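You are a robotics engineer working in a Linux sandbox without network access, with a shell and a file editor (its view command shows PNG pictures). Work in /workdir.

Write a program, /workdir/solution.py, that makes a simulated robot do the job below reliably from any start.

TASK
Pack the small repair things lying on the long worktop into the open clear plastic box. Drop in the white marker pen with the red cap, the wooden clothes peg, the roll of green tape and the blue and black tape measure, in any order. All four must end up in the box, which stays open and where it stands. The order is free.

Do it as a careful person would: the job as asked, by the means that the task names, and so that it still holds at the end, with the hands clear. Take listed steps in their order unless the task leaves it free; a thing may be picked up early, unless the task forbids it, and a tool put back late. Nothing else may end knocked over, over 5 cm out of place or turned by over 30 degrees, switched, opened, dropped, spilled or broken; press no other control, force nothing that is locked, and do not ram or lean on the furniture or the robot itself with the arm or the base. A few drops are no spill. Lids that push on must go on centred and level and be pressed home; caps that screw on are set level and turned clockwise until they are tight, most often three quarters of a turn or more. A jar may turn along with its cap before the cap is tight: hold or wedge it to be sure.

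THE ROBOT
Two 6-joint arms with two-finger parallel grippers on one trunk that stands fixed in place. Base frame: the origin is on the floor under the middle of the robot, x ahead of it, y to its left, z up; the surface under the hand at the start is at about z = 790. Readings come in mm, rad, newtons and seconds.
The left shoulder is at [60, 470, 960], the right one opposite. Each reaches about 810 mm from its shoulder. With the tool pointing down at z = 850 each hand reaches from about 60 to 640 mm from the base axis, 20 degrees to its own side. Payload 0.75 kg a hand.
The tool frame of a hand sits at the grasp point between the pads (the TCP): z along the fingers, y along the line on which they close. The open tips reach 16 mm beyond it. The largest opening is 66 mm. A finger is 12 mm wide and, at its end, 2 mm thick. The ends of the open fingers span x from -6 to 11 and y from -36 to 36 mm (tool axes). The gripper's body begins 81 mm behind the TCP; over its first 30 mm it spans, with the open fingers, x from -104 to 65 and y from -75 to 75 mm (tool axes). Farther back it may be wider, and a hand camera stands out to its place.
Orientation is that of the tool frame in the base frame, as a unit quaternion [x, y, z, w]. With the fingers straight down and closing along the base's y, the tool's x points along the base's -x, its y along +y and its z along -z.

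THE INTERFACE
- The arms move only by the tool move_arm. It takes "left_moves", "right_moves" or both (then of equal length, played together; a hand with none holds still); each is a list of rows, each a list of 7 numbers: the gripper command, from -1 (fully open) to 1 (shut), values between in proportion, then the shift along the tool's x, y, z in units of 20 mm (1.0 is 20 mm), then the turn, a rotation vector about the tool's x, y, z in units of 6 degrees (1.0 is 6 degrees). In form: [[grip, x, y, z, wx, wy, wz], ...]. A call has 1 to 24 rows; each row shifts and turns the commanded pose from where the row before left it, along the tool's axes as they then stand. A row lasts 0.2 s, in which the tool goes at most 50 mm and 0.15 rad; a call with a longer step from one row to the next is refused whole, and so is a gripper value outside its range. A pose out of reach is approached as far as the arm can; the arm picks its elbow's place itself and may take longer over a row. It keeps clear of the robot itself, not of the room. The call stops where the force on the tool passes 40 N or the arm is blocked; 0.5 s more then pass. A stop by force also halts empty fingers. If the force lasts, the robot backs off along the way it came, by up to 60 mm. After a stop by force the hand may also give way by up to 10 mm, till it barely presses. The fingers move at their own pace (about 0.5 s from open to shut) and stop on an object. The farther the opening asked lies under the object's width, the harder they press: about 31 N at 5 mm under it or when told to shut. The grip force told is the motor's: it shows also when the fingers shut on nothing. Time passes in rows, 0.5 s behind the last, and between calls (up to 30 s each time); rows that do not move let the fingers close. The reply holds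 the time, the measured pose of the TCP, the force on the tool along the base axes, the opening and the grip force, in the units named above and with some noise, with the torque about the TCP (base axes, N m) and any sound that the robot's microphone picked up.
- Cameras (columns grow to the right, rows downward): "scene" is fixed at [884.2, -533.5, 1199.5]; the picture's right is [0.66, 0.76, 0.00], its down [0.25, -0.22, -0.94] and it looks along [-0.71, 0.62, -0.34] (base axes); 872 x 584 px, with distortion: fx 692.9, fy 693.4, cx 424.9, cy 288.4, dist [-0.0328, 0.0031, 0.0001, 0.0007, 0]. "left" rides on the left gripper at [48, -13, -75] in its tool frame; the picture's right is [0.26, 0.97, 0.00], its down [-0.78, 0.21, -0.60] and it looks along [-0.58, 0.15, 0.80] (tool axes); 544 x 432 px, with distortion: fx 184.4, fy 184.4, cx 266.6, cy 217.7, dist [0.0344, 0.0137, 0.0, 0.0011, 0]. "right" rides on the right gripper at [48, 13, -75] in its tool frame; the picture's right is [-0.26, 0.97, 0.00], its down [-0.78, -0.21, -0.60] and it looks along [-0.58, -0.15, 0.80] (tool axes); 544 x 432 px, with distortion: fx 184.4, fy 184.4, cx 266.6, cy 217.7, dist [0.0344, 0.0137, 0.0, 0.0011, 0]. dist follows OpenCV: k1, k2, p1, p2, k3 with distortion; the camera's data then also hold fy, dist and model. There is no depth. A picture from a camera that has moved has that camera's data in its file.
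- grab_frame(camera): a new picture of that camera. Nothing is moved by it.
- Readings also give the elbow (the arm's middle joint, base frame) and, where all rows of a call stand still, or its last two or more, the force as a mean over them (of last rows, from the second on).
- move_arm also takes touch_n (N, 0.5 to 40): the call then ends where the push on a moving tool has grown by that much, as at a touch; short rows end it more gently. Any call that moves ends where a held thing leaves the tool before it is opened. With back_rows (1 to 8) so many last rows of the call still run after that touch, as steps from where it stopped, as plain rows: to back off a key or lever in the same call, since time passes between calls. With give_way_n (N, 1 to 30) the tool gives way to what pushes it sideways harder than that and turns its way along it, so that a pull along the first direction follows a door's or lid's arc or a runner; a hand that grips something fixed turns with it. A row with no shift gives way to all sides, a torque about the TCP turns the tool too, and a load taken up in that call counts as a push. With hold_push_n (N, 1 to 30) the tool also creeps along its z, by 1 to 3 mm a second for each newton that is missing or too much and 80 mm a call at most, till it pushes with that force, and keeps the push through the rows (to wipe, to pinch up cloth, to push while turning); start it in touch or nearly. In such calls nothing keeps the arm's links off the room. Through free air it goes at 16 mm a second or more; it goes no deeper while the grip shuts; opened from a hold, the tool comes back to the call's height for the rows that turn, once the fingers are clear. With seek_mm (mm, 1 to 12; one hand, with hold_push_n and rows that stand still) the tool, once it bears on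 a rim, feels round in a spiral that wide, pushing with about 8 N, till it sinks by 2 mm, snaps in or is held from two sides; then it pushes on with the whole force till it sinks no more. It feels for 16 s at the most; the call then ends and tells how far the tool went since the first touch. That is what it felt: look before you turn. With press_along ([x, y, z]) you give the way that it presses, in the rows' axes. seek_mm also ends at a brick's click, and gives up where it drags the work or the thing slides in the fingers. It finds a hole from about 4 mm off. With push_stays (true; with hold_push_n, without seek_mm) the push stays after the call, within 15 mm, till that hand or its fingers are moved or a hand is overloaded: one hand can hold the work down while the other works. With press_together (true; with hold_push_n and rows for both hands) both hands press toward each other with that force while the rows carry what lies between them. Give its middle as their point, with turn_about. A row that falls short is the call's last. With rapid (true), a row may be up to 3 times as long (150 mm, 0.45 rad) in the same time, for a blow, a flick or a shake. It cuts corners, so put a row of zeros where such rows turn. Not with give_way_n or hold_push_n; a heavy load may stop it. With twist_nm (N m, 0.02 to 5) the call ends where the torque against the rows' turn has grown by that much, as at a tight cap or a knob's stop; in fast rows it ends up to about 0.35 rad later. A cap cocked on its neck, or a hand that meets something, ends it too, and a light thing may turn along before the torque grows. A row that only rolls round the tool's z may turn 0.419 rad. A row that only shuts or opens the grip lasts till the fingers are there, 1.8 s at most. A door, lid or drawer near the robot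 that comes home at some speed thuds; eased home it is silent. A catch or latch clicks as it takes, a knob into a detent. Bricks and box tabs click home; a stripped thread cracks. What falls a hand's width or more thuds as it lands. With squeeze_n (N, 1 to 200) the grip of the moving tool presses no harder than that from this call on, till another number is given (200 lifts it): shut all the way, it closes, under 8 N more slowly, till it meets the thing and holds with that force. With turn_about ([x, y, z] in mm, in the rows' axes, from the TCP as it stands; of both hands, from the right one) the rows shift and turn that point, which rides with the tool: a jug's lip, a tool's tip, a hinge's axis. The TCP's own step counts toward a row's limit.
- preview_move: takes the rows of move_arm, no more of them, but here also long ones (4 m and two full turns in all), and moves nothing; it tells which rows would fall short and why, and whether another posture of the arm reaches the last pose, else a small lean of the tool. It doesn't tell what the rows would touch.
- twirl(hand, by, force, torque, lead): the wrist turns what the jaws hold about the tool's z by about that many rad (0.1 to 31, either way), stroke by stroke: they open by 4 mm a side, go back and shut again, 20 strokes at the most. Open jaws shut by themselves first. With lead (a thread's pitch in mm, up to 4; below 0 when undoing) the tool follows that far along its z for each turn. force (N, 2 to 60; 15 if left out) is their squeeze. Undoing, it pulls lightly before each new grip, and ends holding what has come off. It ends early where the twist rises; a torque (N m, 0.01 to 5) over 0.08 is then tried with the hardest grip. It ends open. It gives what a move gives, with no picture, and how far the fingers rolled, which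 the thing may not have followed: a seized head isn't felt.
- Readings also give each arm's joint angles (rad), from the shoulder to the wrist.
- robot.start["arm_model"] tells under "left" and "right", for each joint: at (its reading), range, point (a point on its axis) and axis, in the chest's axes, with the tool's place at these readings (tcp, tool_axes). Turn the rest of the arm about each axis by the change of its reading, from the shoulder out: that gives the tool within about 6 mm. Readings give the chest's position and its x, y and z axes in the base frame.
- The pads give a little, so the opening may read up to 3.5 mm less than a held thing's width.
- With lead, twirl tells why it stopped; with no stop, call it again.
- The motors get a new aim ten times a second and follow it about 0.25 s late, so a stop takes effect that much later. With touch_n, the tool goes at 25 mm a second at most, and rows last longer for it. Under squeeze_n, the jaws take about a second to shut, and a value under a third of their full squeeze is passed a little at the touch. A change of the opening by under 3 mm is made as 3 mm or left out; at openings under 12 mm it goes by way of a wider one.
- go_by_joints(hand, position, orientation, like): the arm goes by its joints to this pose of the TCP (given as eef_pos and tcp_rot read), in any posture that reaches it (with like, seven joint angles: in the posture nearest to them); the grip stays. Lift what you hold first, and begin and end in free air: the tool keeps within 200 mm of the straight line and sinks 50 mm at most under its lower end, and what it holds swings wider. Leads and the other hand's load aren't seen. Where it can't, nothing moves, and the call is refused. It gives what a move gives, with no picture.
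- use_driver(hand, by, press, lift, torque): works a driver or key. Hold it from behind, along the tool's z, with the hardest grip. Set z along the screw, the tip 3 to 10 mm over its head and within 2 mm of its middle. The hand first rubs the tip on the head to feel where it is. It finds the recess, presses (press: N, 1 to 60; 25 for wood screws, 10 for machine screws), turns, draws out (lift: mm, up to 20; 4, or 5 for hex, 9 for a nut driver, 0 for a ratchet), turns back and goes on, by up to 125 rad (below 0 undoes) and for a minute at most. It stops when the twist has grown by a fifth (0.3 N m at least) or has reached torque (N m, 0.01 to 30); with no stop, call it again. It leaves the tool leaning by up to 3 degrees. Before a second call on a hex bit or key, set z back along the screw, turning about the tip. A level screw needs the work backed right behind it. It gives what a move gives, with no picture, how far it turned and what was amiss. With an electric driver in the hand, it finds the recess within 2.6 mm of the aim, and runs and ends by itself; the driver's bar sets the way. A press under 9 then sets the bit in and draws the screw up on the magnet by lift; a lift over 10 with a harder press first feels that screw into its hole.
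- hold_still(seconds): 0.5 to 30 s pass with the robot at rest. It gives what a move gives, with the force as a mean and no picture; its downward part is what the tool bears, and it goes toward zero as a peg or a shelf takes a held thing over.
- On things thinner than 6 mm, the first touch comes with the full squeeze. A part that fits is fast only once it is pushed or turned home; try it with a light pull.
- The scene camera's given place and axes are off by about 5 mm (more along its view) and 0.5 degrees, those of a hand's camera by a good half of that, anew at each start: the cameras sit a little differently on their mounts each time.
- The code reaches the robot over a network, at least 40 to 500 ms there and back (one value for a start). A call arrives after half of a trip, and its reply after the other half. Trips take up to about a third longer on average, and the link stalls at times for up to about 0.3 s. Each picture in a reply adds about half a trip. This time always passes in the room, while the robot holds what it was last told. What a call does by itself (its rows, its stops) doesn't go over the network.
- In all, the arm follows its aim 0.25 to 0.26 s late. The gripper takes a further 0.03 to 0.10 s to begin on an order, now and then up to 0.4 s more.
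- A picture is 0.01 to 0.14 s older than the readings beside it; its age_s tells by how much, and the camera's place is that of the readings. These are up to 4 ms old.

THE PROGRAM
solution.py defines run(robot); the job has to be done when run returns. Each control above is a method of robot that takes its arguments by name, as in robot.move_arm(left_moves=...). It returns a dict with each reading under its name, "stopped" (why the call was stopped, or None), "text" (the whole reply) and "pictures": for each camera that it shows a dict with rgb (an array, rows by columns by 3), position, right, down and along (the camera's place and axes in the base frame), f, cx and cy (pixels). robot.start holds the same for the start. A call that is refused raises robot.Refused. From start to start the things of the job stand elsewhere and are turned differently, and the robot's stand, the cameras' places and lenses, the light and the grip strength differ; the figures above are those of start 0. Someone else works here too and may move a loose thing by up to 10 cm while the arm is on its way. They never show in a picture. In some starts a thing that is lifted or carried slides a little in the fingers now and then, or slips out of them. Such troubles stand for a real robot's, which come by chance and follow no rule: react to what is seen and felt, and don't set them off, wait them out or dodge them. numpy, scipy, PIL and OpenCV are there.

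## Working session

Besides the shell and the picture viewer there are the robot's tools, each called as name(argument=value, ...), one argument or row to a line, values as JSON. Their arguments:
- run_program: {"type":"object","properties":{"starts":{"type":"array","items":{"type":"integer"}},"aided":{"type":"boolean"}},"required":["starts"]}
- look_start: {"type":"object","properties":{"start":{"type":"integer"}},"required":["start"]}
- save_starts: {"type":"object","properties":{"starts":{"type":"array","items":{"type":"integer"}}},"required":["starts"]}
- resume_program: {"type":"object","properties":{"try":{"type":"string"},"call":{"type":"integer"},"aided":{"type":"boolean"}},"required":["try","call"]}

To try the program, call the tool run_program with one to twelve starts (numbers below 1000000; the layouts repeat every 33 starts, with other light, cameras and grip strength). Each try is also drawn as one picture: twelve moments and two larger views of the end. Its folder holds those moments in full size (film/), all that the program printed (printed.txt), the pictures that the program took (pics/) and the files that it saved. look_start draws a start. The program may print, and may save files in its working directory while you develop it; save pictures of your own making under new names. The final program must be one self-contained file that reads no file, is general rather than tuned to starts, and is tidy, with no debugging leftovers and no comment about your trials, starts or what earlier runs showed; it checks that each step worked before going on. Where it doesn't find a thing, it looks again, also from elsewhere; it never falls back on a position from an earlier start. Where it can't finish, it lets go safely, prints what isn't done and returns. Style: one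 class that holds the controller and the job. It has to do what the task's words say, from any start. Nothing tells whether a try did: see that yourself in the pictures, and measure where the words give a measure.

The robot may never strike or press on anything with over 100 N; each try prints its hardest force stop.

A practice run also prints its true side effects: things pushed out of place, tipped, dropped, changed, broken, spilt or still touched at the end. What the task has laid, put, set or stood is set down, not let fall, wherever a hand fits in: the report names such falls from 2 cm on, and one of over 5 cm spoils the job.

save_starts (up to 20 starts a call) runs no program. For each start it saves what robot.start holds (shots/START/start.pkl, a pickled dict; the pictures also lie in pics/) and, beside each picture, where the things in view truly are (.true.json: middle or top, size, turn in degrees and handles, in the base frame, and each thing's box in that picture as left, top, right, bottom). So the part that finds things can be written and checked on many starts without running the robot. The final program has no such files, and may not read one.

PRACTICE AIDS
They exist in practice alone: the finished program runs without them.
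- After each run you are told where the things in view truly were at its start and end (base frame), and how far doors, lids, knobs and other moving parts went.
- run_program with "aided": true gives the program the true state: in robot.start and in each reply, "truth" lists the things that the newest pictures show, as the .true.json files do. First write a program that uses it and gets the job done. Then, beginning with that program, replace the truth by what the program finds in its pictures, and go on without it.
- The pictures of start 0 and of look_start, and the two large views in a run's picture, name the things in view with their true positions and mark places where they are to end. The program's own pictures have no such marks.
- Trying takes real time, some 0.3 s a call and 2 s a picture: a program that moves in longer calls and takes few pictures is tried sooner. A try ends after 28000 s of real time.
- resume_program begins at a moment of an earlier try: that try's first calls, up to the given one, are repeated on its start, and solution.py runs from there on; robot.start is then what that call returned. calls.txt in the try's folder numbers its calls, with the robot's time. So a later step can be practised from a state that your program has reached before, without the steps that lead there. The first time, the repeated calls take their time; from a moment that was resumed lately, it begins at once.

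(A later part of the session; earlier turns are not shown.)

```bash
cd /workdir; cat > tab.py <<'E'
import json,pickle,sys
for s in range(40):
    th={}
    for c in ['scene','left','right']:
        for t in json.load(open(f'shots/{s}/pics/000_{c}.true.json'))['things']:
            th[(t['name'],tuple(t['centre']))]=t
    d=pickle.load(open(f'shots/{s}/start.pkl','rb'))
    print('==',s,d['left_eef_pos'],d['right_eef_pos'],d['pictures']['scene']['position'],d['pictures']['scene']['along'],d['pictures']['scene']['f'], d['chest position'])
    main=['food box','marker pen','clothes peg','insulating tape','tape measure']
    for n in main:
        for k,t in th.items():
            if k[0]==n: print('   ',n,t['centre'],t['size'],t['yaw'],t['tilt'],t['foot_top_z'])
    print('    others:',[(k[0],[int(v) for v in k[1]]) for k in th if k[0] not in main])
E
python3 tab.py
```

```text
== 0 [310.6, 171.6, 1073.1] [327.1, -136.5, 1037.0] [ 884.2 -533.5 1199.5] [-0.7109  0.6173 -0.337 ] 692.9 [-0.2, 0.0, 960.0]
    food box [499.0, 17.0, 820.0] [162.0, 90.0, 61.0] 5.0 0 [790.0, 851.0]
    marker pen [385.0, 296.0, 799.0] [135.0, 20.0, 18.0] 156.0 0 [790.0, 808.0]
    clothes peg [473.0, 126.0, 795.0] [72.0, 12.0, 10.0] 45.0 0 [790.0, 800.0]
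    insulating tape [409.0, -220.0, 799.0] [62.0, 62.0, 19.0] 147.0 0 [790.0, 809.0]
    tape measure [362.0, -58.0, 823.0] [72.0, 32.0, 67.0] 29.0 1 [790.0, 857.0]
    others: [('teaspoon', [575, -280, 797]), ('mug', [670, -220, 837]), ('tumbler', [650, 20, 836]), ('tumbler', [700, -80, 836]), ('bottle brush', [595, 350, 822])]
== 1 [290.8, 202.3, 1125.6] [349.6, -56.1, 1035.2] [   2.7  789.8 1191.4] [ 0.3877 -0.8769 -0.284 ] 766.4 [-0.1, 0.1, 960.3]
    food box [481.0, 59.0, 820.0] [162.0, 90.0, 61.0] 93.0 0 [790.0, 851.0]
    marker pen [344.0, 192.0, 799.0] [135.0, 20.0, 18.0] -118.0 0 [790.0, 808.0]
    clothes peg [488.0, 284.0, 795.0] [72.0, 12.0, 10.0] -116.0 0 [790.0, 800.0]
    insulating tape [334.0, -137.0, 799.0] [62.0, 62.0, 19.0] 169.0 0 [790.0, 809.0]
    tape measure [297.0, 90.0, 823.0] [72.0, 32.0, 67.0] -6.0 1 [790.0, 857.0]
    others: [('teaspoon', [575, -230, 797]), ('tumbler', [650, 70, 836]), ('mug', [670, -170, 837]), ('tumbler', [700, -30, 836])]
== 2 [321.6, 149.1, 1035.9] [271.6, -100.7, 1064.0] [ 255.4  773.7 1148.9] [ 0.0452 -0.9654 -0.2569] 717.4 [0.2, -0.1, 960.0]
    food box [451.0, 74.0, 820.0] [162.0, 90.0, 61.0] 94.0 0 [790.0, 851.0]
    marker pen [326.0, 208.0, 799.0] [135.0, 20.0, 18.0] -164.0 0 [790.0, 808.0]
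    clothes peg [525.0, 118.0, 795.0] [72.0, 12.0, 10.0] -86.0 0 [790.0, 800.0]
    insulating tape [308.0, -217.0, 799.0] [62.0, 62.0, 19.0] -7.0 0 [790.0, 809.0]
    tape measure [251.0, -29.0, 823.0] [72.0, 32.0, 67.0] -146.0 1 [790.0, 857.0]
    others: [('tumbler', [600, 70, 836]), ('teaspoon', [525, -230, 797]), ('adjustable spanner', [630, 270, 798]), ('bottle brush', [545, 400, 822]), ('mug', [620, -170, 837]), ('tumbler', [650, -30, 836])]
== 3 [294.4, 197.3, 1111.6] [340.4, -96.6, 1035.3] [ 772.2 -568.6 1177.2] [-0.5999  0.745  -0.2917] 725.5 [0.0, -0.1, 959.9]
    food box [493.0, 32.0, 820.0] [162.0, 90.0, 61.0] 14.0 0 [790.0, 851.0]
    marker pen [360.0, 262.0, 799.0] [135.0, 20.0, 18.0] -5.0 0 [790.0, 808.0]
    clothes peg [503.0, 242.0, 795.0] [72.0, 12.0, 10.0] -56.0 0 [790.0, 800.0]
    insulating tape [364.0, -133.0, 799.0] [62.0, 62.0, 19.0] 161.0 0 [790.0, 809.0]
    tape measure [327.0, 64.0, 823.0] [72.0, 32.0, 67.0] 157.0 1 [790.0, 857.0]
    others: [('teaspoon', [575, -280, 797]), ('tumbler', [650, 20, 836]), ('mug', [670, -220, 837]), ('tumbler', [700, -80, 836])]
== 4 [273.9, 97.9, 1101.7] [337.5, -106.3, 1036.2] [ 707.6  615.9 1256.4] [-0.5074 -0.7562 -0.4131] 701.6 [-0.0, -0.1, 960.1]
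    food box [495.0, -31.0, 820.0] [162.0, 90.0, 61.0] -28.0 0 [790.0, 851.0]
    marker pen [318.0, 189.0, 799.0] [135.0, 20.0, 18.0] -123.0 0 [790.0, 808.0]
    clothes peg [473.0, 163.0, 795.0] [72.0, 12.0, 10.0] -19.0 0 [790.0, 800.0]
    insulating tape [389.0, -292.0, 799.0] [62.0, 62.0, 19.0] 139.0 0 [790.0, 809.0]
    tape measure [326.0, 16.0, 823.0] [72.0, 32.0, 67.0] -134.0 1 [790.0, 857.0]
    others: [('teaspoon', [575, -280, 797]), ('tumbler', [650, 20, 836]), ('mug', [670, -220, 837]), ('tumbler', [700, -80, 836])]
== 5 [341.9, 241.5, 1065.7] [279.9, -74.5, 1083.5] [ 877.7  476.4 1296.8] [-0.6605 -0.5725 -0.4858] 714.7 [-0.1, -0.0, 960.0]
    food box [475.0, 73.0, 820.0] [162.0, 90.0, 61.0] 88.0 0 [790.0, 851.0]
    marker pen [344.0, 229.0, 799.0] [135.0, 20.0, 18.0] -24.0 0 [790.0, 808.0]
    clothes peg [486.0, 212.0, 795.0] [72.0, 12.0, 10.0] 129.0 0 [790.0, 800.0]
    insulating tape [429.0, -227.0, 799.0] [62.0, 62.0, 19.0] -11.0 0 [790.0, 809.0]
    tape measure [361.0, -21.0, 823.0] [72.0, 32.0, 67.0] -167.0 1 [790.0, 857.0]
    others: [('bottle brush', [595, 400, 822]), ('tumbler', [650, 70, 836]), ('adjustable spanner', [680, 270, 798])]
== 6 [261.7, 125.3, 1085.6] [275.0, -92.8, 1086.5] [ 645.   730.6 1244.8] [-0.3846 -0.8395 -0.3839] 698.5 [0.0, -0.0, 960.0]
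    food box [496.0, -63.0, 820.0] [162.0, 90.0, 61.0] 152.0 0 [790.0, 851.0]
    marker pen [321.0, 150.0, 799.0] [135.0, 20.0, 18.0] 19.0 0 [790.0, 808.0]
    clothes peg [417.0, 259.0, 795.0] [72.0, 12.0, 10.0] -24.0 0 [790.0, 800.0]
    insulating tape [497.0, -225.0, 799.0] [62.0, 62.0, 19.0] 174.0 0 [790.0, 809.0]
    tape measure [332.0, -6.0, 823.0] [72.0, 32.0, 67.0] -77.0 1 [790.0, 857.0]
    others: []
== 7 [295.9, 195.6, 1134.5] [335.4, -113.0, 1036.5] [ 505.   740.9 1207.5] [-0.2121 -0.9087 -0.3597] 659.0 [-0.0, 0.2, 960.1]
    food box [509.0, 15.0, 820.0] [162.0, 90.0, 61.0] -164.0 0 [790.0, 851.0]
    marker pen [385.0, 163.0, 799.0] [135.0, 20.0, 18.0] 151.0 0 [790.0, 808.0]
    clothes peg [517.0, 209.0, 795.0] [72.0, 12.0, 10.0] 68.0 0 [790.0, 800.0]
    insulating tape [442.0, -217.0, 799.0] [62.0, 62.0, 19.0] -140.0 0 [790.0, 809.0]
    tape measure [340.0, 49.0, 823.0] [72.0, 32.0, 67.0] 113.0 1 [790.0, 857.0]
    others: [('tumbler', [650, -30, 836]), ('teaspoon', [575, -330, 797]), ('tumbler', [700, -130, 836]), ('mug', [670, -270, 837])]
== 8 [312.6, 168.1, 1089.4] [326.4, -136.6, 1036.7] [ 622.2  701.3 1258.8] [-0.3624 -0.8265 -0.4308] 623.5 [-0.1, -0.0, 960.0]
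    food box [478.0, -102.0, 820.0] [162.0, 90.0, 61.0] 162.0 0 [790.0, 851.0]
    marker pen [437.0, 131.0, 799.0] [135.0, 20.0, 18.0] -30.0 0 [790.0, 808.0]
    clothes peg [512.0, 230.0, 795.0] [72.0, 12.0, 10.0] -67.0 0 [790.0, 800.0]
    insulating tape [413.0, -294.0, 799.0] [62.0, 62.0, 19.0] -162.0 0 [790.0, 809.0]
    tape measure [324.0, 108.0, 823.0] [72.0, 32.0, 67.0] -60.0 1 [790.0, 857.0]
    others: [('teaspoon', [575, -280, 797]), ('mug', [670, -220, 837]), ('tumbler', [650, 20, 836]), ('tumbler', [700, -80, 836]), ('bottle brush', [595, 350, 822])]
== 9 [309.5, 173.5, 1082.3] [319.6, -152.5, 1036.5] [ 195.3  790.3 1116.5] [ 0.1648 -0.9624 -0.2159] 744.9 [-0.1, 0.1, 959.9]
    food box [459.0, -16.0, 820.0] [162.0, 90.0, 61.0] -164.0 0 [790.0, 851.0]
    marker pen [406.0, 175.0, 799.0] [135.0, 20.0, 18.0] -65.0 0 [790.0, 808.0]
    clothes peg [487.0, 236.0, 795.0] [72.0, 12.0, 10.0] 42.0 0 [790.0, 800.0]
    insulating tape [443.0, -262.0, 799.0] [62.0, 62.0, 19.0] -134.0 0 [790.0, 809.0]
    tape measure [314.0, -28.0, 823.0] [72.0, 32.0, 67.0] -99.0 1 [790.0, 857.0]
    others: [('teaspoon', [575, -280, 797]), ('mug', [670, -220, 837]), ('tumbler', [650, 20, 836]), ('bottle brush', [595, 350, 822]), ('tumbler', [700, -80, 836])]
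== 10 [329.9, 129.1, 1035.5] [277.0, -86.7, 1076.4] [ 459.3  699.2 1255.5] [-0.1957 -0.892  -0.4076] 687.5 [-0.2, 0.1, 960.0]
    food box [436.0, -39.0, 820.0] [162.0, 90.0, 61.0] 107.0 0 [790.0, 851.0]
    marker pen [329.0, 163.0, 799.0] [135.0, 20.0, 18.0] -73.0 0 [790.0, 808.0]
    clothes peg [561.0, 64.0, 795.0] [72.0, 12.0, 10.0] 27.0 0 [790.0, 800.0]
    insulating tape [416.0, -230.0, 799.0] [62.0, 62.0, 19.0] -152.0 0 [790.0, 809.0]
    tape measure [394.0, 125.0, 823.0] [72.0, 32.0, 67.0] -80.0 1 [790.0, 857.0]
    others: [('tumbler', [650, 20, 836]), ('bottle brush', [595, 350, 822]), ('adjustable spanner', [680, 220, 798])]
== 11 [367.8, 199.8, 1036.7] [274.1, -96.3, 1077.8] [ -12.1 1058.6 1152.5] [ 0.3153 -0.9339 -0.1686] 766.4 [-0.0, -0.2, 960.1]
    food box [513.0, -13.0, 820.0] [162.0, 90.0, 61.0] -146.0 0 [790.0, 851.0]
    marker pen [449.0, 213.0, 799.0] [135.0, 20.0, 18.0] -175.0 0 [790.0, 808.0]
    clothes peg [506.0, 133.0, 795.0] [72.0, 12.0, 10.0] 32.0 0 [790.0, 800.0]
    insulating tape [483.0, -184.0, 799.0] [62.0, 62.0, 19.0] 122.0 0 [790.0, 809.0]
    tape measure [357.0, -21.0, 823.0] [72.0, 32.0, 67.0] 75.0 1 [790.0, 857.0]
    others: [('bottle brush', [645, 350, 822]), ('tumbler', [700, 20, 836]), ('adjustable spanner', [730, 220, 798])]
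== 12 [346.3, 74.9, 1035.5] [377.3, -283.0, 1092.9] [ 226.3  672.4 1114.1] [ 0.0735 -0.9627 -0.2604] 754.1 [-0.1, 0.0, 960.1]
    food box [396.0, -49.0, 820.0] [162.0, 90.0, 61.0] 86.0 0 [790.0, 851.0]
    marker pen [363.0, 120.0, 799.0] [135.0, 20.0, 18.0] 56.0 0 [790.0, 808.0]
    clothes peg [466.0, 80.0, 795.0] [72.0, 12.0, 10.0] 142.0 0 [790.0, 800.0]
    insulating tape [286.0, -356.0, 799.0] [62.0, 62.0, 19.0] -77.0 0 [790.0, 809.0]
    tape measure [306.0, -66.0, 823.0] [72.0, 32.0, 67.0] -106.0 1 [790.0, 857.0]
    others: [('teaspoon', [525, -330, 797]), ('tumbler', [600, -30, 836]), ('mug', [620, -270, 837]), ('adjustable spanner', [630, 170, 798]), ('bottle brush', [545, 300, 822]), ('measuring jug', [585, -545, 862]), ('mug', [660, -400, 837]), ('tumbler', [650, -130, 836]), ('milk jug', [720, -225, 840])]
== 13 [317.6, 157.5, 1036.1] [341.5, -94.0, 1036.3] [ 683.6 -627.4 1290.5] [-0.4599  0.7568 -0.4646] 712.5 [0.1, 0.0, 960.1]
    food box [443.0, -53.0, 820.0] [162.0, 90.0, 61.0] -114.0 0 [790.0, 851.0]
    marker pen [392.0, 186.0, 799.0] [135.0, 20.0, 18.0] -127.0 0 [790.0, 808.0]
    clothes peg [504.0, 248.0, 795.0] [72.0, 12.0, 10.0] 76.0 0 [790.0, 800.0]
    insulating tape [388.0, -195.0, 799.0] [62.0, 62.0, 19.0] -174.0 0 [790.0, 809.0]
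    tape measure [315.0, -107.0, 823.0] [72.0, 32.0, 67.0] -24.0 1 [790.0, 857.0]
    others: [('tumbler', [650, -30, 836]), ('bottle brush', [595, 300, 822]), ('tumbler', [700, -130, 836]), ('teaspoon', [575, -330, 797]), ('mug', [670, -270, 837]), ('adjustable spanner', [680, 170, 798])]
== 14 [281.3, 215.8, 1131.6] [289.9, -9.3, 1035.4] [ 873.4 -533.8 1130.3] [-0.6513  0.7183 -0.2446] 671.7 [0.1, -0.0, 960.0]
    food box [531.0, 23.0, 820.0] [162.0, 90.0, 61.0] 171.0 0 [790.0, 851.0]
    marker pen [376.0, 358.0, 799.0] [135.0, 20.0, 18.0] 9.0 0 [790.0, 808.0]
    clothes peg [507.0, 360.0, 795.0] [72.0, 12.0, 10.0] -126.0 0 [790.0, 800.0]
    insulating tape [488.0, -129.0, 799.0] [62.0, 62.0, 19.0] -137.0 0 [790.0, 809.0]
    tape measure [406.0, 128.0, 823.0] [72.0, 32.0, 67.0] 140.0 1 [790.0, 857.0]
    others: []
== 15 [303.5, 183.1, 1077.6] [278.0, -82.3, 1088.8] [ 196.6  825.5 1324.4] [ 0.0949 -0.8768 -0.4714] 714.1 [-0.0, -0.1, 960.0]
    food box [466.0, 82.0, 820.0] [162.0, 90.0, 61.0] -106.0 0 [790.0, 851.0]
    marker pen [307.0, 236.0, 799.0] [135.0, 20.0, 18.0] 94.0 0 [790.0, 808.0]
    clothes peg [437.0, 312.0, 795.0] [72.0, 12.0, 10.0] 154.0 0 [790.0, 800.0]
    insulating tape [491.0, -256.0, 799.0] [62.0, 62.0, 19.0] -37.0 0 [790.0, 809.0]
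    tape measure [362.0, -91.0, 823.0] [72.0, 32.0, 67.0] -136.0 1 [790.0, 857.0]
    others: [('bottle brush', [595, 350, 822])]
== 16 [272.6, 98.5, 1088.2] [367.5, -199.5, 1036.1] [ 702.8 1015.5 1308.7] [-0.2893 -0.9012 -0.3227] 766.4 [-0.0, -0.0, 960.0]
    food box [541.0, -46.0, 820.0] [162.0, 90.0, 61.0] -165.0 0 [790.0, 851.0]
    marker pen [465.0, 181.0, 799.0] [135.0, 20.0, 18.0] 37.0 0 [790.0, 808.0]
    clothes peg [622.0, 114.0, 795.0] [72.0, 12.0, 10.0] -120.0 0 [790.0, 800.0]
    insulating tape [479.0, -282.0, 799.0] [62.0, 62.0, 19.0] -26.0 0 [790.0, 809.0]
    tape measure [348.0, 15.0, 823.0] [72.0, 32.0, 67.0] 58.0 1 [790.0, 857.0]
    others: [('teaspoon', [625, -280, 797]), ('mug', [720, -220, 837])]
== 17 [352.0, 226.3, 1036.8] [329.7, -129.7, 1036.4] [ 554.4  741.4 1305.7] [-0.3366 -0.8201 -0.4628] 678.6 [-0.2, -0.0, 960.0]
    food box [468.0, -60.0, 820.0] [162.0, 90.0, 61.0] -109.0 0 [790.0, 851.0]
    marker pen [365.0, 298.0, 799.0] [135.0, 20.0, 18.0] -17.0 0 [790.0, 808.0]
    clothes peg [405.0, 189.0, 795.0] [72.0, 12.0, 10.0] 69.0 0 [790.0, 800.0]
    insulating tape [308.0, -253.0, 799.0] [62.0, 62.0, 19.0] -35.0 0 [790.0, 809.0]
    tape measure [301.0, 57.0, 823.0] [72.0, 32.0, 67.0] 123.0 1 [790.0, 857.0]
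    others: [('bottle brush', [595, 350, 822]), ('teaspoon', [575, -280, 797]), ('tumbler', [650, 20, 836]), ('mug', [670, -220, 837]), ('adjustable spanner', [680, 220, 798]), ('tumbler', [700, -80, 836]), ('top drawer', [489, 278, 627])]
== 18 [374.9, 263.9, 1037.6] [347.5, -67.3, 1035.5] [ 766.5  588.7 1260.7] [-0.5253 -0.732  -0.4339] 661.6 [0.1, 0.0, 959.9]
    food box [467.0, -13.0, 820.0] [162.0, 90.0, 61.0] 84.0 0 [790.0, 851.0]
    marker pen [385.0, 197.0, 799.0] [135.0, 20.0, 18.0] 86.0 0 [790.0, 808.0]
    clothes peg [507.0, 169.0, 795.0] [72.0, 12.0, 10.0] -92.0 0 [790.0, 800.0]
    insulating tape [256.0, -178.0, 799.0] [62.0, 62.0, 19.0] -42.0 0 [790.0, 809.0]
    tape measure [295.0, 155.0, 823.0] [72.0, 32.0, 67.0] 41.0 1 [790.0, 857.0]
    others: [('bottle brush', [545, 400, 822]), ('adjustable spanner', [630, 270, 798]), ('teaspoon', [525, -230, 797]), ('tumbler', [600, 70, 836]), ('mug', [620, -170, 837]), ('tumbler', [650, -30, 836]), ('pre-filter head', [720, 490, 1087]), ('milk jug', [720, -125, 840]), ('pre-filter housing', [720, 490, 928]), ('torch', [750, 240, 812]), ('mug', [660, -300, 837])]
== 19 [329.4, 129.9, 1036.6] [272.5, -98.8, 1070.2] [ 365.8  807.8 1165.6] [-0.0115 -0.9526 -0.3039] 668.3 [0.1, -0.1, 960.1]
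    food box [540.0, -98.0, 820.0] [162.0, 90.0, 61.0] -35.0 0 [790.0, 851.0]
    marker pen [441.0, 271.0, 799.0] [135.0, 20.0, 18.0] -41.0 0 [790.0, 808.0]
    clothes peg [562.0, 120.0, 795.0] [72.0, 12.0, 10.0] -145.0 0 [790.0, 800.0]
    insulating tape [450.0, -319.0, 799.0] [62.0, 62.0, 19.0] 45.0 0 [790.0, 809.0]
    tape measure [399.0, 36.0, 823.0] [72.0, 32.0, 67.0] -31.0 1 [790.0, 857.0]
    others: [('tumbler', [700, 20, 836])]
== 20 [392.4, 255.7, 1037.5] [342.6, -90.7, 1036.1] [ 811.3 -605.6 1125.1] [-0.6544  0.7153 -0.2453] 662.5 [0.0, 0.1, 960.1]
    food box [384.0, -61.0, 820.0] [162.0, 90.0, 61.0] 92.0 0 [790.0, 851.0]
    marker pen [309.0, 270.0, 799.0] [135.0, 20.0, 18.0] -44.0 0 [790.0, 808.0]
    clothes peg [503.0, 119.0, 795.0] [72.0, 12.0, 10.0] 87.0 0 [790.0, 800.0]
    insulating tape [405.0, -242.0, 799.0] [62.0, 62.0, 19.0] -113.0 0 [790.0, 809.0]
    tape measure [267.0, 54.0, 823.0] [72.0, 32.0, 67.0] -25.0 1 [790.0, 857.0]
    others: [('bottle brush', [545, 350, 822]), ('adjustable spanner', [630, 220, 798]), ('tumbler', [600, 20, 836]), ('pre-filter head', [720, 440, 1087]), ('teaspoon', [525, -280, 797]), ('mug', [620, -220, 837]), ('tumbler', [650, -80, 836]), ('pre-filter housing', [720, 440, 928]), ('torch', [750, 190, 812]), ('milk jug', [720, -175, 840])]
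== 21 [314.7, 163.6, 1095.0] [277.8, -82.1, 1099.0] [ -71.5 1109.1 1307.4] [ 0.3596 -0.8827 -0.3025] 766.4 [-0.1, 0.1, 960.1]
    food box [558.0, 30.0, 820.0] [162.0, 90.0, 61.0] 83.0 0 [790.0, 851.0]
    marker pen [491.0, 310.0, 799.0] [135.0, 20.0, 18.0] -90.0 0 [790.0, 808.0]
    clothes peg [572.0, 179.0, 795.0] [72.0, 12.0, 10.0] -7.0 0 [790.0, 800.0]
    insulating tape [389.0, -242.0, 799.0] [62.0, 62.0, 19.0] 107.0 0 [790.0, 809.0]
    tape measure [373.0, -31.0, 823.0] [72.0, 32.0, 67.0] -46.0 1 [790.0, 857.0]
    others: []
== 22 [322.7, 147.1, 1036.2] [347.8, -66.5, 1035.3] [ 676.7 -594.1 1190.8] [-0.5415  0.7698 -0.3379] 661.1 [-0.0, 0.1, 959.8]
    food box [472.0, 39.0, 820.0] [162.0, 90.0, 61.0] -78.0 0 [790.0, 851.0]
    marker pen [284.0, 146.0, 799.0] [135.0, 20.0, 18.0] -165.0 0 [790.0, 808.0]
    clothes peg [361.0, 213.0, 795.0] [72.0, 12.0, 10.0] -176.0 0 [790.0, 800.0]
    insulating tape [370.0, -152.0, 799.0] [62.0, 62.0, 19.0] -136.0 0 [790.0, 809.0]
    tape measure [321.0, -27.0, 823.0] [72.0, 32.0, 67.0] 121.0 1 [790.0, 857.0]
    others: [('tumbler', [600, 20, 836]), ('tumbler', [650, -80, 836]), ('mug', [620, -220, 837]), ('teaspoon', [525, -280, 797]), ('bottle brush', [545, 350, 822]), ('adjustable spanner', [630, 220, 798]), ('milk jug', [720, -175, 840]), ('top drawer', [439, 278, 627])]
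== 23 [367.8, 199.5, 1036.7] [340.5, -97.8, 1035.8] [ 882.  -494.9 1160.7] [-0.6956  0.661  -0.2814] 690.0 [-0.1, 0.1, 959.8]
    food box [528.0, 72.0, 820.0] [162.0, 90.0, 61.0] -178.0 0 [790.0, 851.0]
    marker pen [374.0, 254.0, 799.0] [135.0, 20.0, 18.0] 145.0 0 [790.0, 808.0]
    clothes peg [509.0, 263.0, 795.0] [72.0, 12.0, 10.0] -43.0 0 [790.0, 800.0]
    insulating tape [422.0, -154.0, 799.0] [62.0, 62.0, 19.0] -21.0 0 [790.0, 809.0]
    tape measure [366.0, -48.0, 823.0] [72.0, 32.0, 67.0] 85.0 1 [790.0, 857.0]
    others: [('bottle brush', [645, 350, 822]), ('teaspoon', [625, -280, 797]), ('tumbler', [700, 20, 836]), ('adjustable spanner', [730, 220, 798]), ('top drawer', [539, 278, 627])]
== 24 [286.0, 209.5, 1120.3] [351.5, -44.1, 1034.6] [ 212.1  819.9 1272.4] [ 0.0959 -0.9084 -0.407 ] 691.3 [0.0, -0.0, 960.3]
    food box [438.0, -41.0, 820.0] [162.0, 90.0, 61.0] -87.0 0 [790.0, 851.0]
    marker pen [325.0, 215.0, 799.0] [135.0, 20.0, 18.0] 130.0 0 [790.0, 808.0]
    clothes peg [454.0, 307.0, 795.0] [72.0, 12.0, 10.0] -175.0 0 [790.0, 800.0]
    insulating tape [369.0, -232.0, 799.0] [62.0, 62.0, 19.0] 2.0 0 [790.0, 809.0]
    tape measure [285.0, 90.0, 823.0] [72.0, 32.0, 67.0] -84.0 1 [790.0, 857.0]
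    others: [('tumbler', [650, 20, 836]), ('tumbler', [700, -80, 836]), ('teaspoon', [575, -280, 797]), ('mug', [670, -220, 837])]
== 25 [336.8, 318.8, 1141.8] [347.8, -67.1, 1035.6] [ 873.  -514.  1146.8] [-0.726   0.6452 -0.2382] 748.9 [0.1, 0.1, 959.9]
    food box [467.0, 67.0, 820.0] [162.0, 90.0, 61.0] -30.0 0 [790.0, 851.0]
    marker pen [337.0, 288.0, 799.0] [135.0, 20.0, 18.0] -107.0 0 [790.0, 808.0]
    clothes peg [421.0, 352.0, 795.0] [72.0, 12.0, 10.0] 94.0 0 [790.0, 800.0]
    insulating tape [341.0, -154.0, 799.0] [62.0, 62.0, 19.0] 139.0 0 [790.0, 809.0]
    tape measure [317.0, 12.0, 823.0] [72.0, 32.0, 67.0] -1.0 1 [790.0, 857.0]
    others: [('teaspoon', [575, -230, 797]), ('tumbler', [650, 70, 836]), ('mug', [670, -170, 837]), ('tumbler', [700, -30, 836]), ('bottle brush', [595, 400, 822])]
== 26 [301.0, 188.0, 1126.2] [335.2, -114.5, 1035.9] [ 289.9  763.9 1315.8] [ 0.0112 -0.8776 -0.4793] 664.5 [0.0, 0.0, 960.0]
    food box [533.0, -8.0, 820.0] [162.0, 90.0, 61.0] 85.0 0 [790.0, 851.0]
    marker pen [367.0, 266.0, 799.0] [135.0, 20.0, 18.0] -161.0 0 [790.0, 808.0]
    clothes peg [475.0, 149.0, 795.0] [72.0, 12.0, 10.0] 174.0 0 [790.0, 800.0]
    insulating tape [483.0, -265.0, 799.0] [62.0, 62.0, 19.0] -75.0 0 [790.0, 809.0]
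    tape measure [432.0, 24.0, 823.0] [72.0, 32.0, 67.0] 105.0 1 [790.0, 857.0]
    others: [('teaspoon', [575, -280, 797]), ('tumbler', [650, 20, 836]), ('mug', [670, -220, 837]), ('tumbler', [700, -80, 836])]
== 27 [304.5, 181.7, 1123.2] [329.2, -129.8, 1036.2] [ 340.8 1130.7 1286.5] [-0.0593 -0.9552 -0.29  ] 766.4 [0.1, -0.1, 959.9]
    food box [490.0, -78.0, 820.0] [162.0, 90.0, 61.0] -98.0 0 [790.0, 851.0]
    marker pen [355.0, 194.0, 799.0] [135.0, 20.0, 18.0] 120.0 0 [790.0, 808.0]
    clothes peg [451.0, 219.0, 795.0] [72.0, 12.0, 10.0] -17.0 0 [790.0, 800.0]
    insulating tape [480.0, -325.0, 799.0] [62.0, 62.0, 19.0] -128.0 0 [790.0, 809.0]
    tape measure [292.0, 81.0, 823.0] [72.0, 32.0, 67.0] 82.0 1 [790.0, 857.0]
    others: [('tumbler', [650, -30, 836]), ('teaspoon', [575, -330, 797]), ('mug', [670, -270, 837]), ('tumbler', [700, -130, 836]), ('bottle brush', [595, 300, 822])]
== 28 [309.3, 173.1, 1059.0] [338.6, -103.9, 1036.1] [ 215.2  834.9 1268.9] [ 0.1311 -0.9114 -0.39  ] 706.7 [0.0, 0.1, 960.2]
    food box [433.0, -102.0, 820.0] [162.0, 90.0, 61.0] 173.0 0 [790.0, 851.0]
    marker pen [476.0, 271.0, 799.0] [135.0, 20.0, 18.0] -139.0 0 [790.0, 808.0]
    clothes peg [475.0, 159.0, 795.0] [72.0, 12.0, 10.0] 68.0 0 [790.0, 800.0]
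    insulating tape [523.0, -237.0, 799.0] [62.0, 62.0, 19.0] -49.0 0 [790.0, 809.0]
    tape measure [347.0, 81.0, 823.0] [72.0, 32.0, 67.0] -63.0 1 [790.0, 857.0]
    others: [('teaspoon', [625, -280, 797]), ('tumbler', [700, 20, 836]), ('mug', [720, -220, 837])]
== 29 [338.5, 103.3, 1036.1] [371.0, -193.4, 1036.8] [-168.1  585.7 1298.3] [ 0.4864 -0.7334 -0.4749] 748.6 [-0.1, 0.1, 960.0]
    food box [446.0, -52.0, 820.0] [162.0, 90.0, 61.0] -107.0 0 [790.0, 851.0]
    marker pen [290.0, 243.0, 799.0] [135.0, 20.0, 18.0] -1.0 0 [790.0, 808.0]
    clothes peg [336.0, 97.0, 795.0] [72.0, 12.0, 10.0] 47.0 0 [790.0, 800.0]
    insulating tape [329.0, -221.0, 799.0] [62.0, 62.0, 19.0] -130.0 0 [790.0, 809.0]
    tape measure [306.0, -134.0, 823.0] [72.0, 32.0, 67.0] -15.0 1 [790.0, 857.0]
    others: [('teaspoon', [525, -280, 797]), ('mug', [620, -220, 837]), ('tumbler', [600, 20, 836]), ('tumbler', [650, -80, 836]), ('mug', [660, -350, 837]), ('adjustable spanner', [630, 220, 798]), ('measuring jug', [585, -495, 862]), ('milk jug', [720, -175, 840]), ('bottle brush', [545, 350, 822])]
== 30 [259.8, 129.7, 1103.9] [278.8, -80.9, 1089.9] [ 446.5  759.7 1174.9] [-0.2291 -0.9229 -0.3094] 675.4 [-0.0, -0.0, 960.1]
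    food box [485.0, -14.0, 820.0] [162.0, 90.0, 61.0] -81.0 0 [790.0, 851.0]
    marker pen [339.0, 214.0, 799.0] [135.0, 20.0, 18.0] 80.0 0 [790.0, 808.0]
    clothes peg [417.0, 137.0, 795.0] [72.0, 12.0, 10.0] -24.0 0 [790.0, 800.0]
    insulating tape [376.0, -284.0, 799.0] [62.0, 62.0, 19.0] 151.0 0 [790.0, 809.0]
    tape measure [383.0, -12.0, 823.0] [72.0, 32.0, 67.0] 84.0 1 [790.0, 857.0]
    others: []
== 31 [278.9, 78.3, 1061.3] [309.0, -173.6, 1095.2] [ 841.8 -662.8 1283.1] [-0.5528  0.6896 -0.4678] 651.6 [0.3, -0.1, 960.0]
    food box [554.0, -45.0, 820.0] [162.0, 90.0, 61.0] 160.0 0 [790.0, 851.0]
    marker pen [373.0, 139.0, 799.0] [135.0, 20.0, 18.0] -50.0 0 [790.0, 808.0]
    clothes peg [494.0, 254.0, 795.0] [72.0, 12.0, 10.0] -71.0 0 [790.0, 800.0]
    insulating tape [498.0, -296.0, 799.0] [62.0, 62.0, 19.0] 121.0 0 [790.0, 809.0]
    tape measure [349.0, -125.0, 823.0] [72.0, 32.0, 67.0] 76.0 1 [790.0, 857.0]
    others: []
== 32 [373.3, 290.5, 1080.8] [338.1, -105.4, 1035.7] [ 334.4  832.1 1191.9] [-0.0261 -0.9438 -0.3296] 676.1 [-0.0, 0.1, 960.0]
    food box [467.0, 16.0, 820.0] [162.0, 90.0, 61.0] -111.0 0 [790.0, 851.0]
    marker pen [347.0, 273.0, 799.0] [135.0, 20.0, 18.0] 61.0 0 [790.0, 808.0]
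    clothes peg [540.0, 170.0, 795.0] [72.0, 12.0, 10.0] -23.0 0 [790.0, 800.0]
    insulating tape [428.0, -202.0, 799.0] [62.0, 62.0, 19.0] -75.0 0 [790.0, 809.0]
    tape measure [311.0, 129.0, 823.0] [72.0, 32.0, 67.0] -105.0 1 [790.0, 857.0]
    others: [('teaspoon', [575, -230, 797]), ('bottle brush', [595, 400, 822]), ('mug', [670, -170, 837]), ('tumbler', [650, 70, 836]), ('adjustable spanner', [680, 270, 798]), ('tumbler', [700, -30, 836]), ('pre-filter head', [770, 490, 1087])]
== 33 [323.7, 144.6, 1036.5] [338.8, -104.1, 1036.2] [ 638.4  772.4 1150.1] [-0.4127 -0.8729 -0.2604] 717.2 [-0.1, -0.1, 960.1]
    food box [499.0, 17.0, 820.0] [162.0, 90.0, 61.0] 5.0 0 [790.0, 851.0]
    marker pen [385.0, 296.0, 799.0] [135.0, 20.0, 18.0] 156.0 0 [790.0, 808.0]
    clothes peg [473.0, 126.0, 795.0] [72.0, 12.0, 10.0] 45.0 0 [790.0, 800.0]
    insulating tape [409.0, -220.0, 799.0] [62.0, 62.0, 19.0] 147.0 0 [790.0, 809.0]
    tape measure [362.0, -58.0, 823.0] [72.0, 32.0, 67.0] 29.0 1 [790.0, 857.0]
    others: [('teaspoon', [575, -280, 797]), ('tumbler', [650, 20, 836]), ('mug', [670, -220, 837]), ('bottle brush', [595, 350, 822]), ('tumbler', [700, -80, 836]), ('adjustable spanner', [680, 220, 798])]
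== 34 [281.3, 216.0, 1156.1] [348.5, -61.1, 1035.1] [ 662.7  730.4 1255.8] [-0.4149 -0.8004 -0.4328] 643.1 [-0.2, 0.0, 960.0]
    food box [481.0, 59.0, 820.0] [162.0, 90.0, 61.0] 93.0 0 [790.0, 851.0]
    marker pen [344.0, 192.0, 799.0] [135.0, 20.0, 18.0] -118.0 0 [790.0, 808.0]
    clothes peg [488.0, 284.0, 795.0] [72.0, 12.0, 10.0] -116.0 0 [790.0, 800.0]
    insulating tape [334.0, -137.0, 799.0] [62.0, 62.0, 19.0] 169.0 0 [790.0, 809.0]
    tape measure [297.0, 90.0, 823.0] [72.0, 32.0, 67.0] -6.0 1 [790.0, 857.0]
    others: [('teaspoon', [575, -230, 797]), ('tumbler', [650, 70, 836]), ('mug', [670, -170, 837]), ('tumbler', [700, -30, 836])]
== 35 [306.5, 178.4, 1102.6] [280.8, -72.0, 1074.6] [ 500.4 1085.1 1251.1] [-0.1981 -0.9438 -0.2647] 766.4 [0.1, -0.1, 960.0]
    food box [451.0, 74.0, 820.0] [162.0, 90.0, 61.0] 94.0 0 [790.0, 851.0]
    marker pen [326.0, 208.0, 799.0] [135.0, 20.0, 18.0] -164.0 0 [790.0, 808.0]
    clothes peg [525.0, 118.0, 795.0] [72.0, 12.0, 10.0] -86.0 0 [790.0, 800.0]
    insulating tape [308.0, -217.0, 799.0] [62.0, 62.0, 19.0] -7.0 0 [790.0, 809.0]
    tape measure [251.0, -29.0, 823.0] [72.0, 32.0, 67.0] -146.0 1 [790.0, 857.0]
    others: [('teaspoon', [525, -230, 797]), ('tumbler', [600, 70, 836]), ('mug', [620, -170, 837]), ('tumbler', [650, -30, 836])]
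== 36 [337.6, 247.5, 1101.7] [284.9, -53.7, 1096.3] [ 839.7 -520.5 1157.3] [-0.6753  0.6905 -0.259 ] 733.0 [0.1, -0.2, 959.7]
    food box [493.0, 32.0, 820.0] [162.0, 90.0, 61.0] 14.0 0 [790.0, 851.0]
    marker pen [360.0, 262.0, 799.0] [135.0, 20.0, 18.0] -5.0 0 [790.0, 808.0]
    clothes peg [503.0, 242.0, 795.0] [72.0, 12.0, 10.0] -56.0 0 [790.0, 800.0]
    insulating tape [364.0, -133.0, 799.0] [62.0, 62.0, 19.0] 161.0 0 [790.0, 809.0]
    tape measure [327.0, 64.0, 823.0] [72.0, 32.0, 67.0] 157.0 1 [790.0, 857.0]
    others: [('bottle brush', [595, 350, 822])]
== 37 [261.3, 126.9, 1082.5] [268.9, -108.0, 1064.3] [ 579.   987.4 1449.2] [-0.2515 -0.8551 -0.4534] 766.4 [0.1, -0.1, 959.9]
    food box [495.0, -31.0, 820.0] [162.0, 90.0, 61.0] -28.0 0 [790.0, 851.0]
    marker pen [318.0, 189.0, 799.0] [135.0, 20.0, 18.0] -123.0 0 [790.0, 808.0]
    clothes peg [473.0, 163.0, 795.0] [72.0, 12.0, 10.0] -19.0 0 [790.0, 800.0]
    insulating tape [389.0, -292.0, 799.0] [62.0, 62.0, 19.0] 139.0 0 [790.0, 809.0]
    tape measure [326.0, 16.0, 823.0] [72.0, 32.0, 67.0] -134.0 1 [790.0, 857.0]
    others: [('teaspoon', [575, -280, 797])]
== 38 [366.5, 202.1, 1037.4] [329.7, -127.8, 1036.9] [ 162.4  728.5 1290.2] [ 0.2015 -0.8678 -0.4543] 684.6 [-0.1, -0.0, 959.8]
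    food box [475.0, 73.0, 820.0] [162.0, 90.0, 61.0] 88.0 0 [790.0, 851.0]
    marker pen [344.0, 229.0, 799.0] [135.0, 20.0, 18.0] -24.0 0 [790.0, 808.0]
    clothes peg [486.0, 212.0, 795.0] [72.0, 12.0, 10.0] 129.0 0 [790.0, 800.0]
    insulating tape [429.0, -227.0, 799.0] [62.0, 62.0, 19.0] -11.0 0 [790.0, 809.0]
    tape measure [361.0, -21.0, 823.0] [72.0, 32.0, 67.0] -167.0 1 [790.0, 857.0]
    others: [('teaspoon', [575, -230, 797]), ('tumbler', [650, 70, 836]), ('bottle brush', [595, 400, 822]), ('adjustable spanner', [680, 270, 798]), ('mug', [670, -170, 837]), ('tumbler', [700, -30, 836]), ('top drawer', [489, 328, 627])]
== 39 [366.5, 201.9, 1036.6] [275.1, -91.6, 1093.6] [ 245.   809.2 1182.6] [ 0.0401 -0.9513 -0.3057] 707.6 [0.2, -0.1, 959.9]
    food box [496.0, -63.0, 820.0] [162.0, 90.0, 61.0] 152.0 0 [790.0, 851.0]
    marker pen [321.0, 150.0, 799.0] [135.0, 20.0, 18.0] 19.0 0 [790.0, 808.0]
    clothes peg [417.0, 259.0, 795.0] [72.0, 12.0, 10.0] -24.0 0 [790.0, 800.0]
    insulating tape [497.0, -225.0, 799.0] [62.0, 62.0, 19.0] 174.0 0 [790.0, 809.0]
    tape measure [332.0, -6.0, 823.0] [72.0, 32.0, 67.0] -77.0 1 [790.0, 857.0]
    others: [('bottle brush', [595, 300, 822]), ('adjustable spanner', [680, 170, 798]), ('tumbler', [650, -30, 836]), ('top drawer', [489, 228, 627]), ('pre-filter head', [770, 390, 1087])]
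```

```bash
cd /workdir; cat > mont.py <<'E'
import cv2,numpy as np,pickle,sys
def mont(ims,cols,scale=1):
    ims=[cv2.resize(i,None,fx=scale,fy=scale,interpolation=cv2.INTER_AREA if scale<1 else cv2.INTER_CUBIC) for i in ims]
    h=max(i.shape[0] for i in ims);w=max(i.shape[1] for i in ims)
    rows=(len(ims)+cols-1)//cols
    M=np.zeros((rows*h,cols*w,3),np.uint8)
    for k,i in enumerate(ims):
        if i.ndim==2: i=cv2.cvtColor(i,cv2.COLOR_GRAY2BGR)
        M[k//cols*h:k//cols*h+i.shape[0],k%cols*w:k%cols*w+i.shape[1]]=i
    return M
if __name__=='__main__':
    import os; os.makedirs('v',exist_ok=True)
    for g in range(4):
        ims=[]
        for s in range(g*9,g*9+9):
            d=pickle.load(open(f'shots/{s}/start.pkl','rb'))
            im=d['pictures']['scene']['rgb'][:,:,::-1].copy()
            cv2.putText(im,str(s),(10,40),0,1.3,(0,0,255),3)
            ims.append(im)
        cv2.imwrite(f'v/scene{g}.png',mont(ims,3,0.72))
E
python3 mont.py
```

```text
(no output)
```

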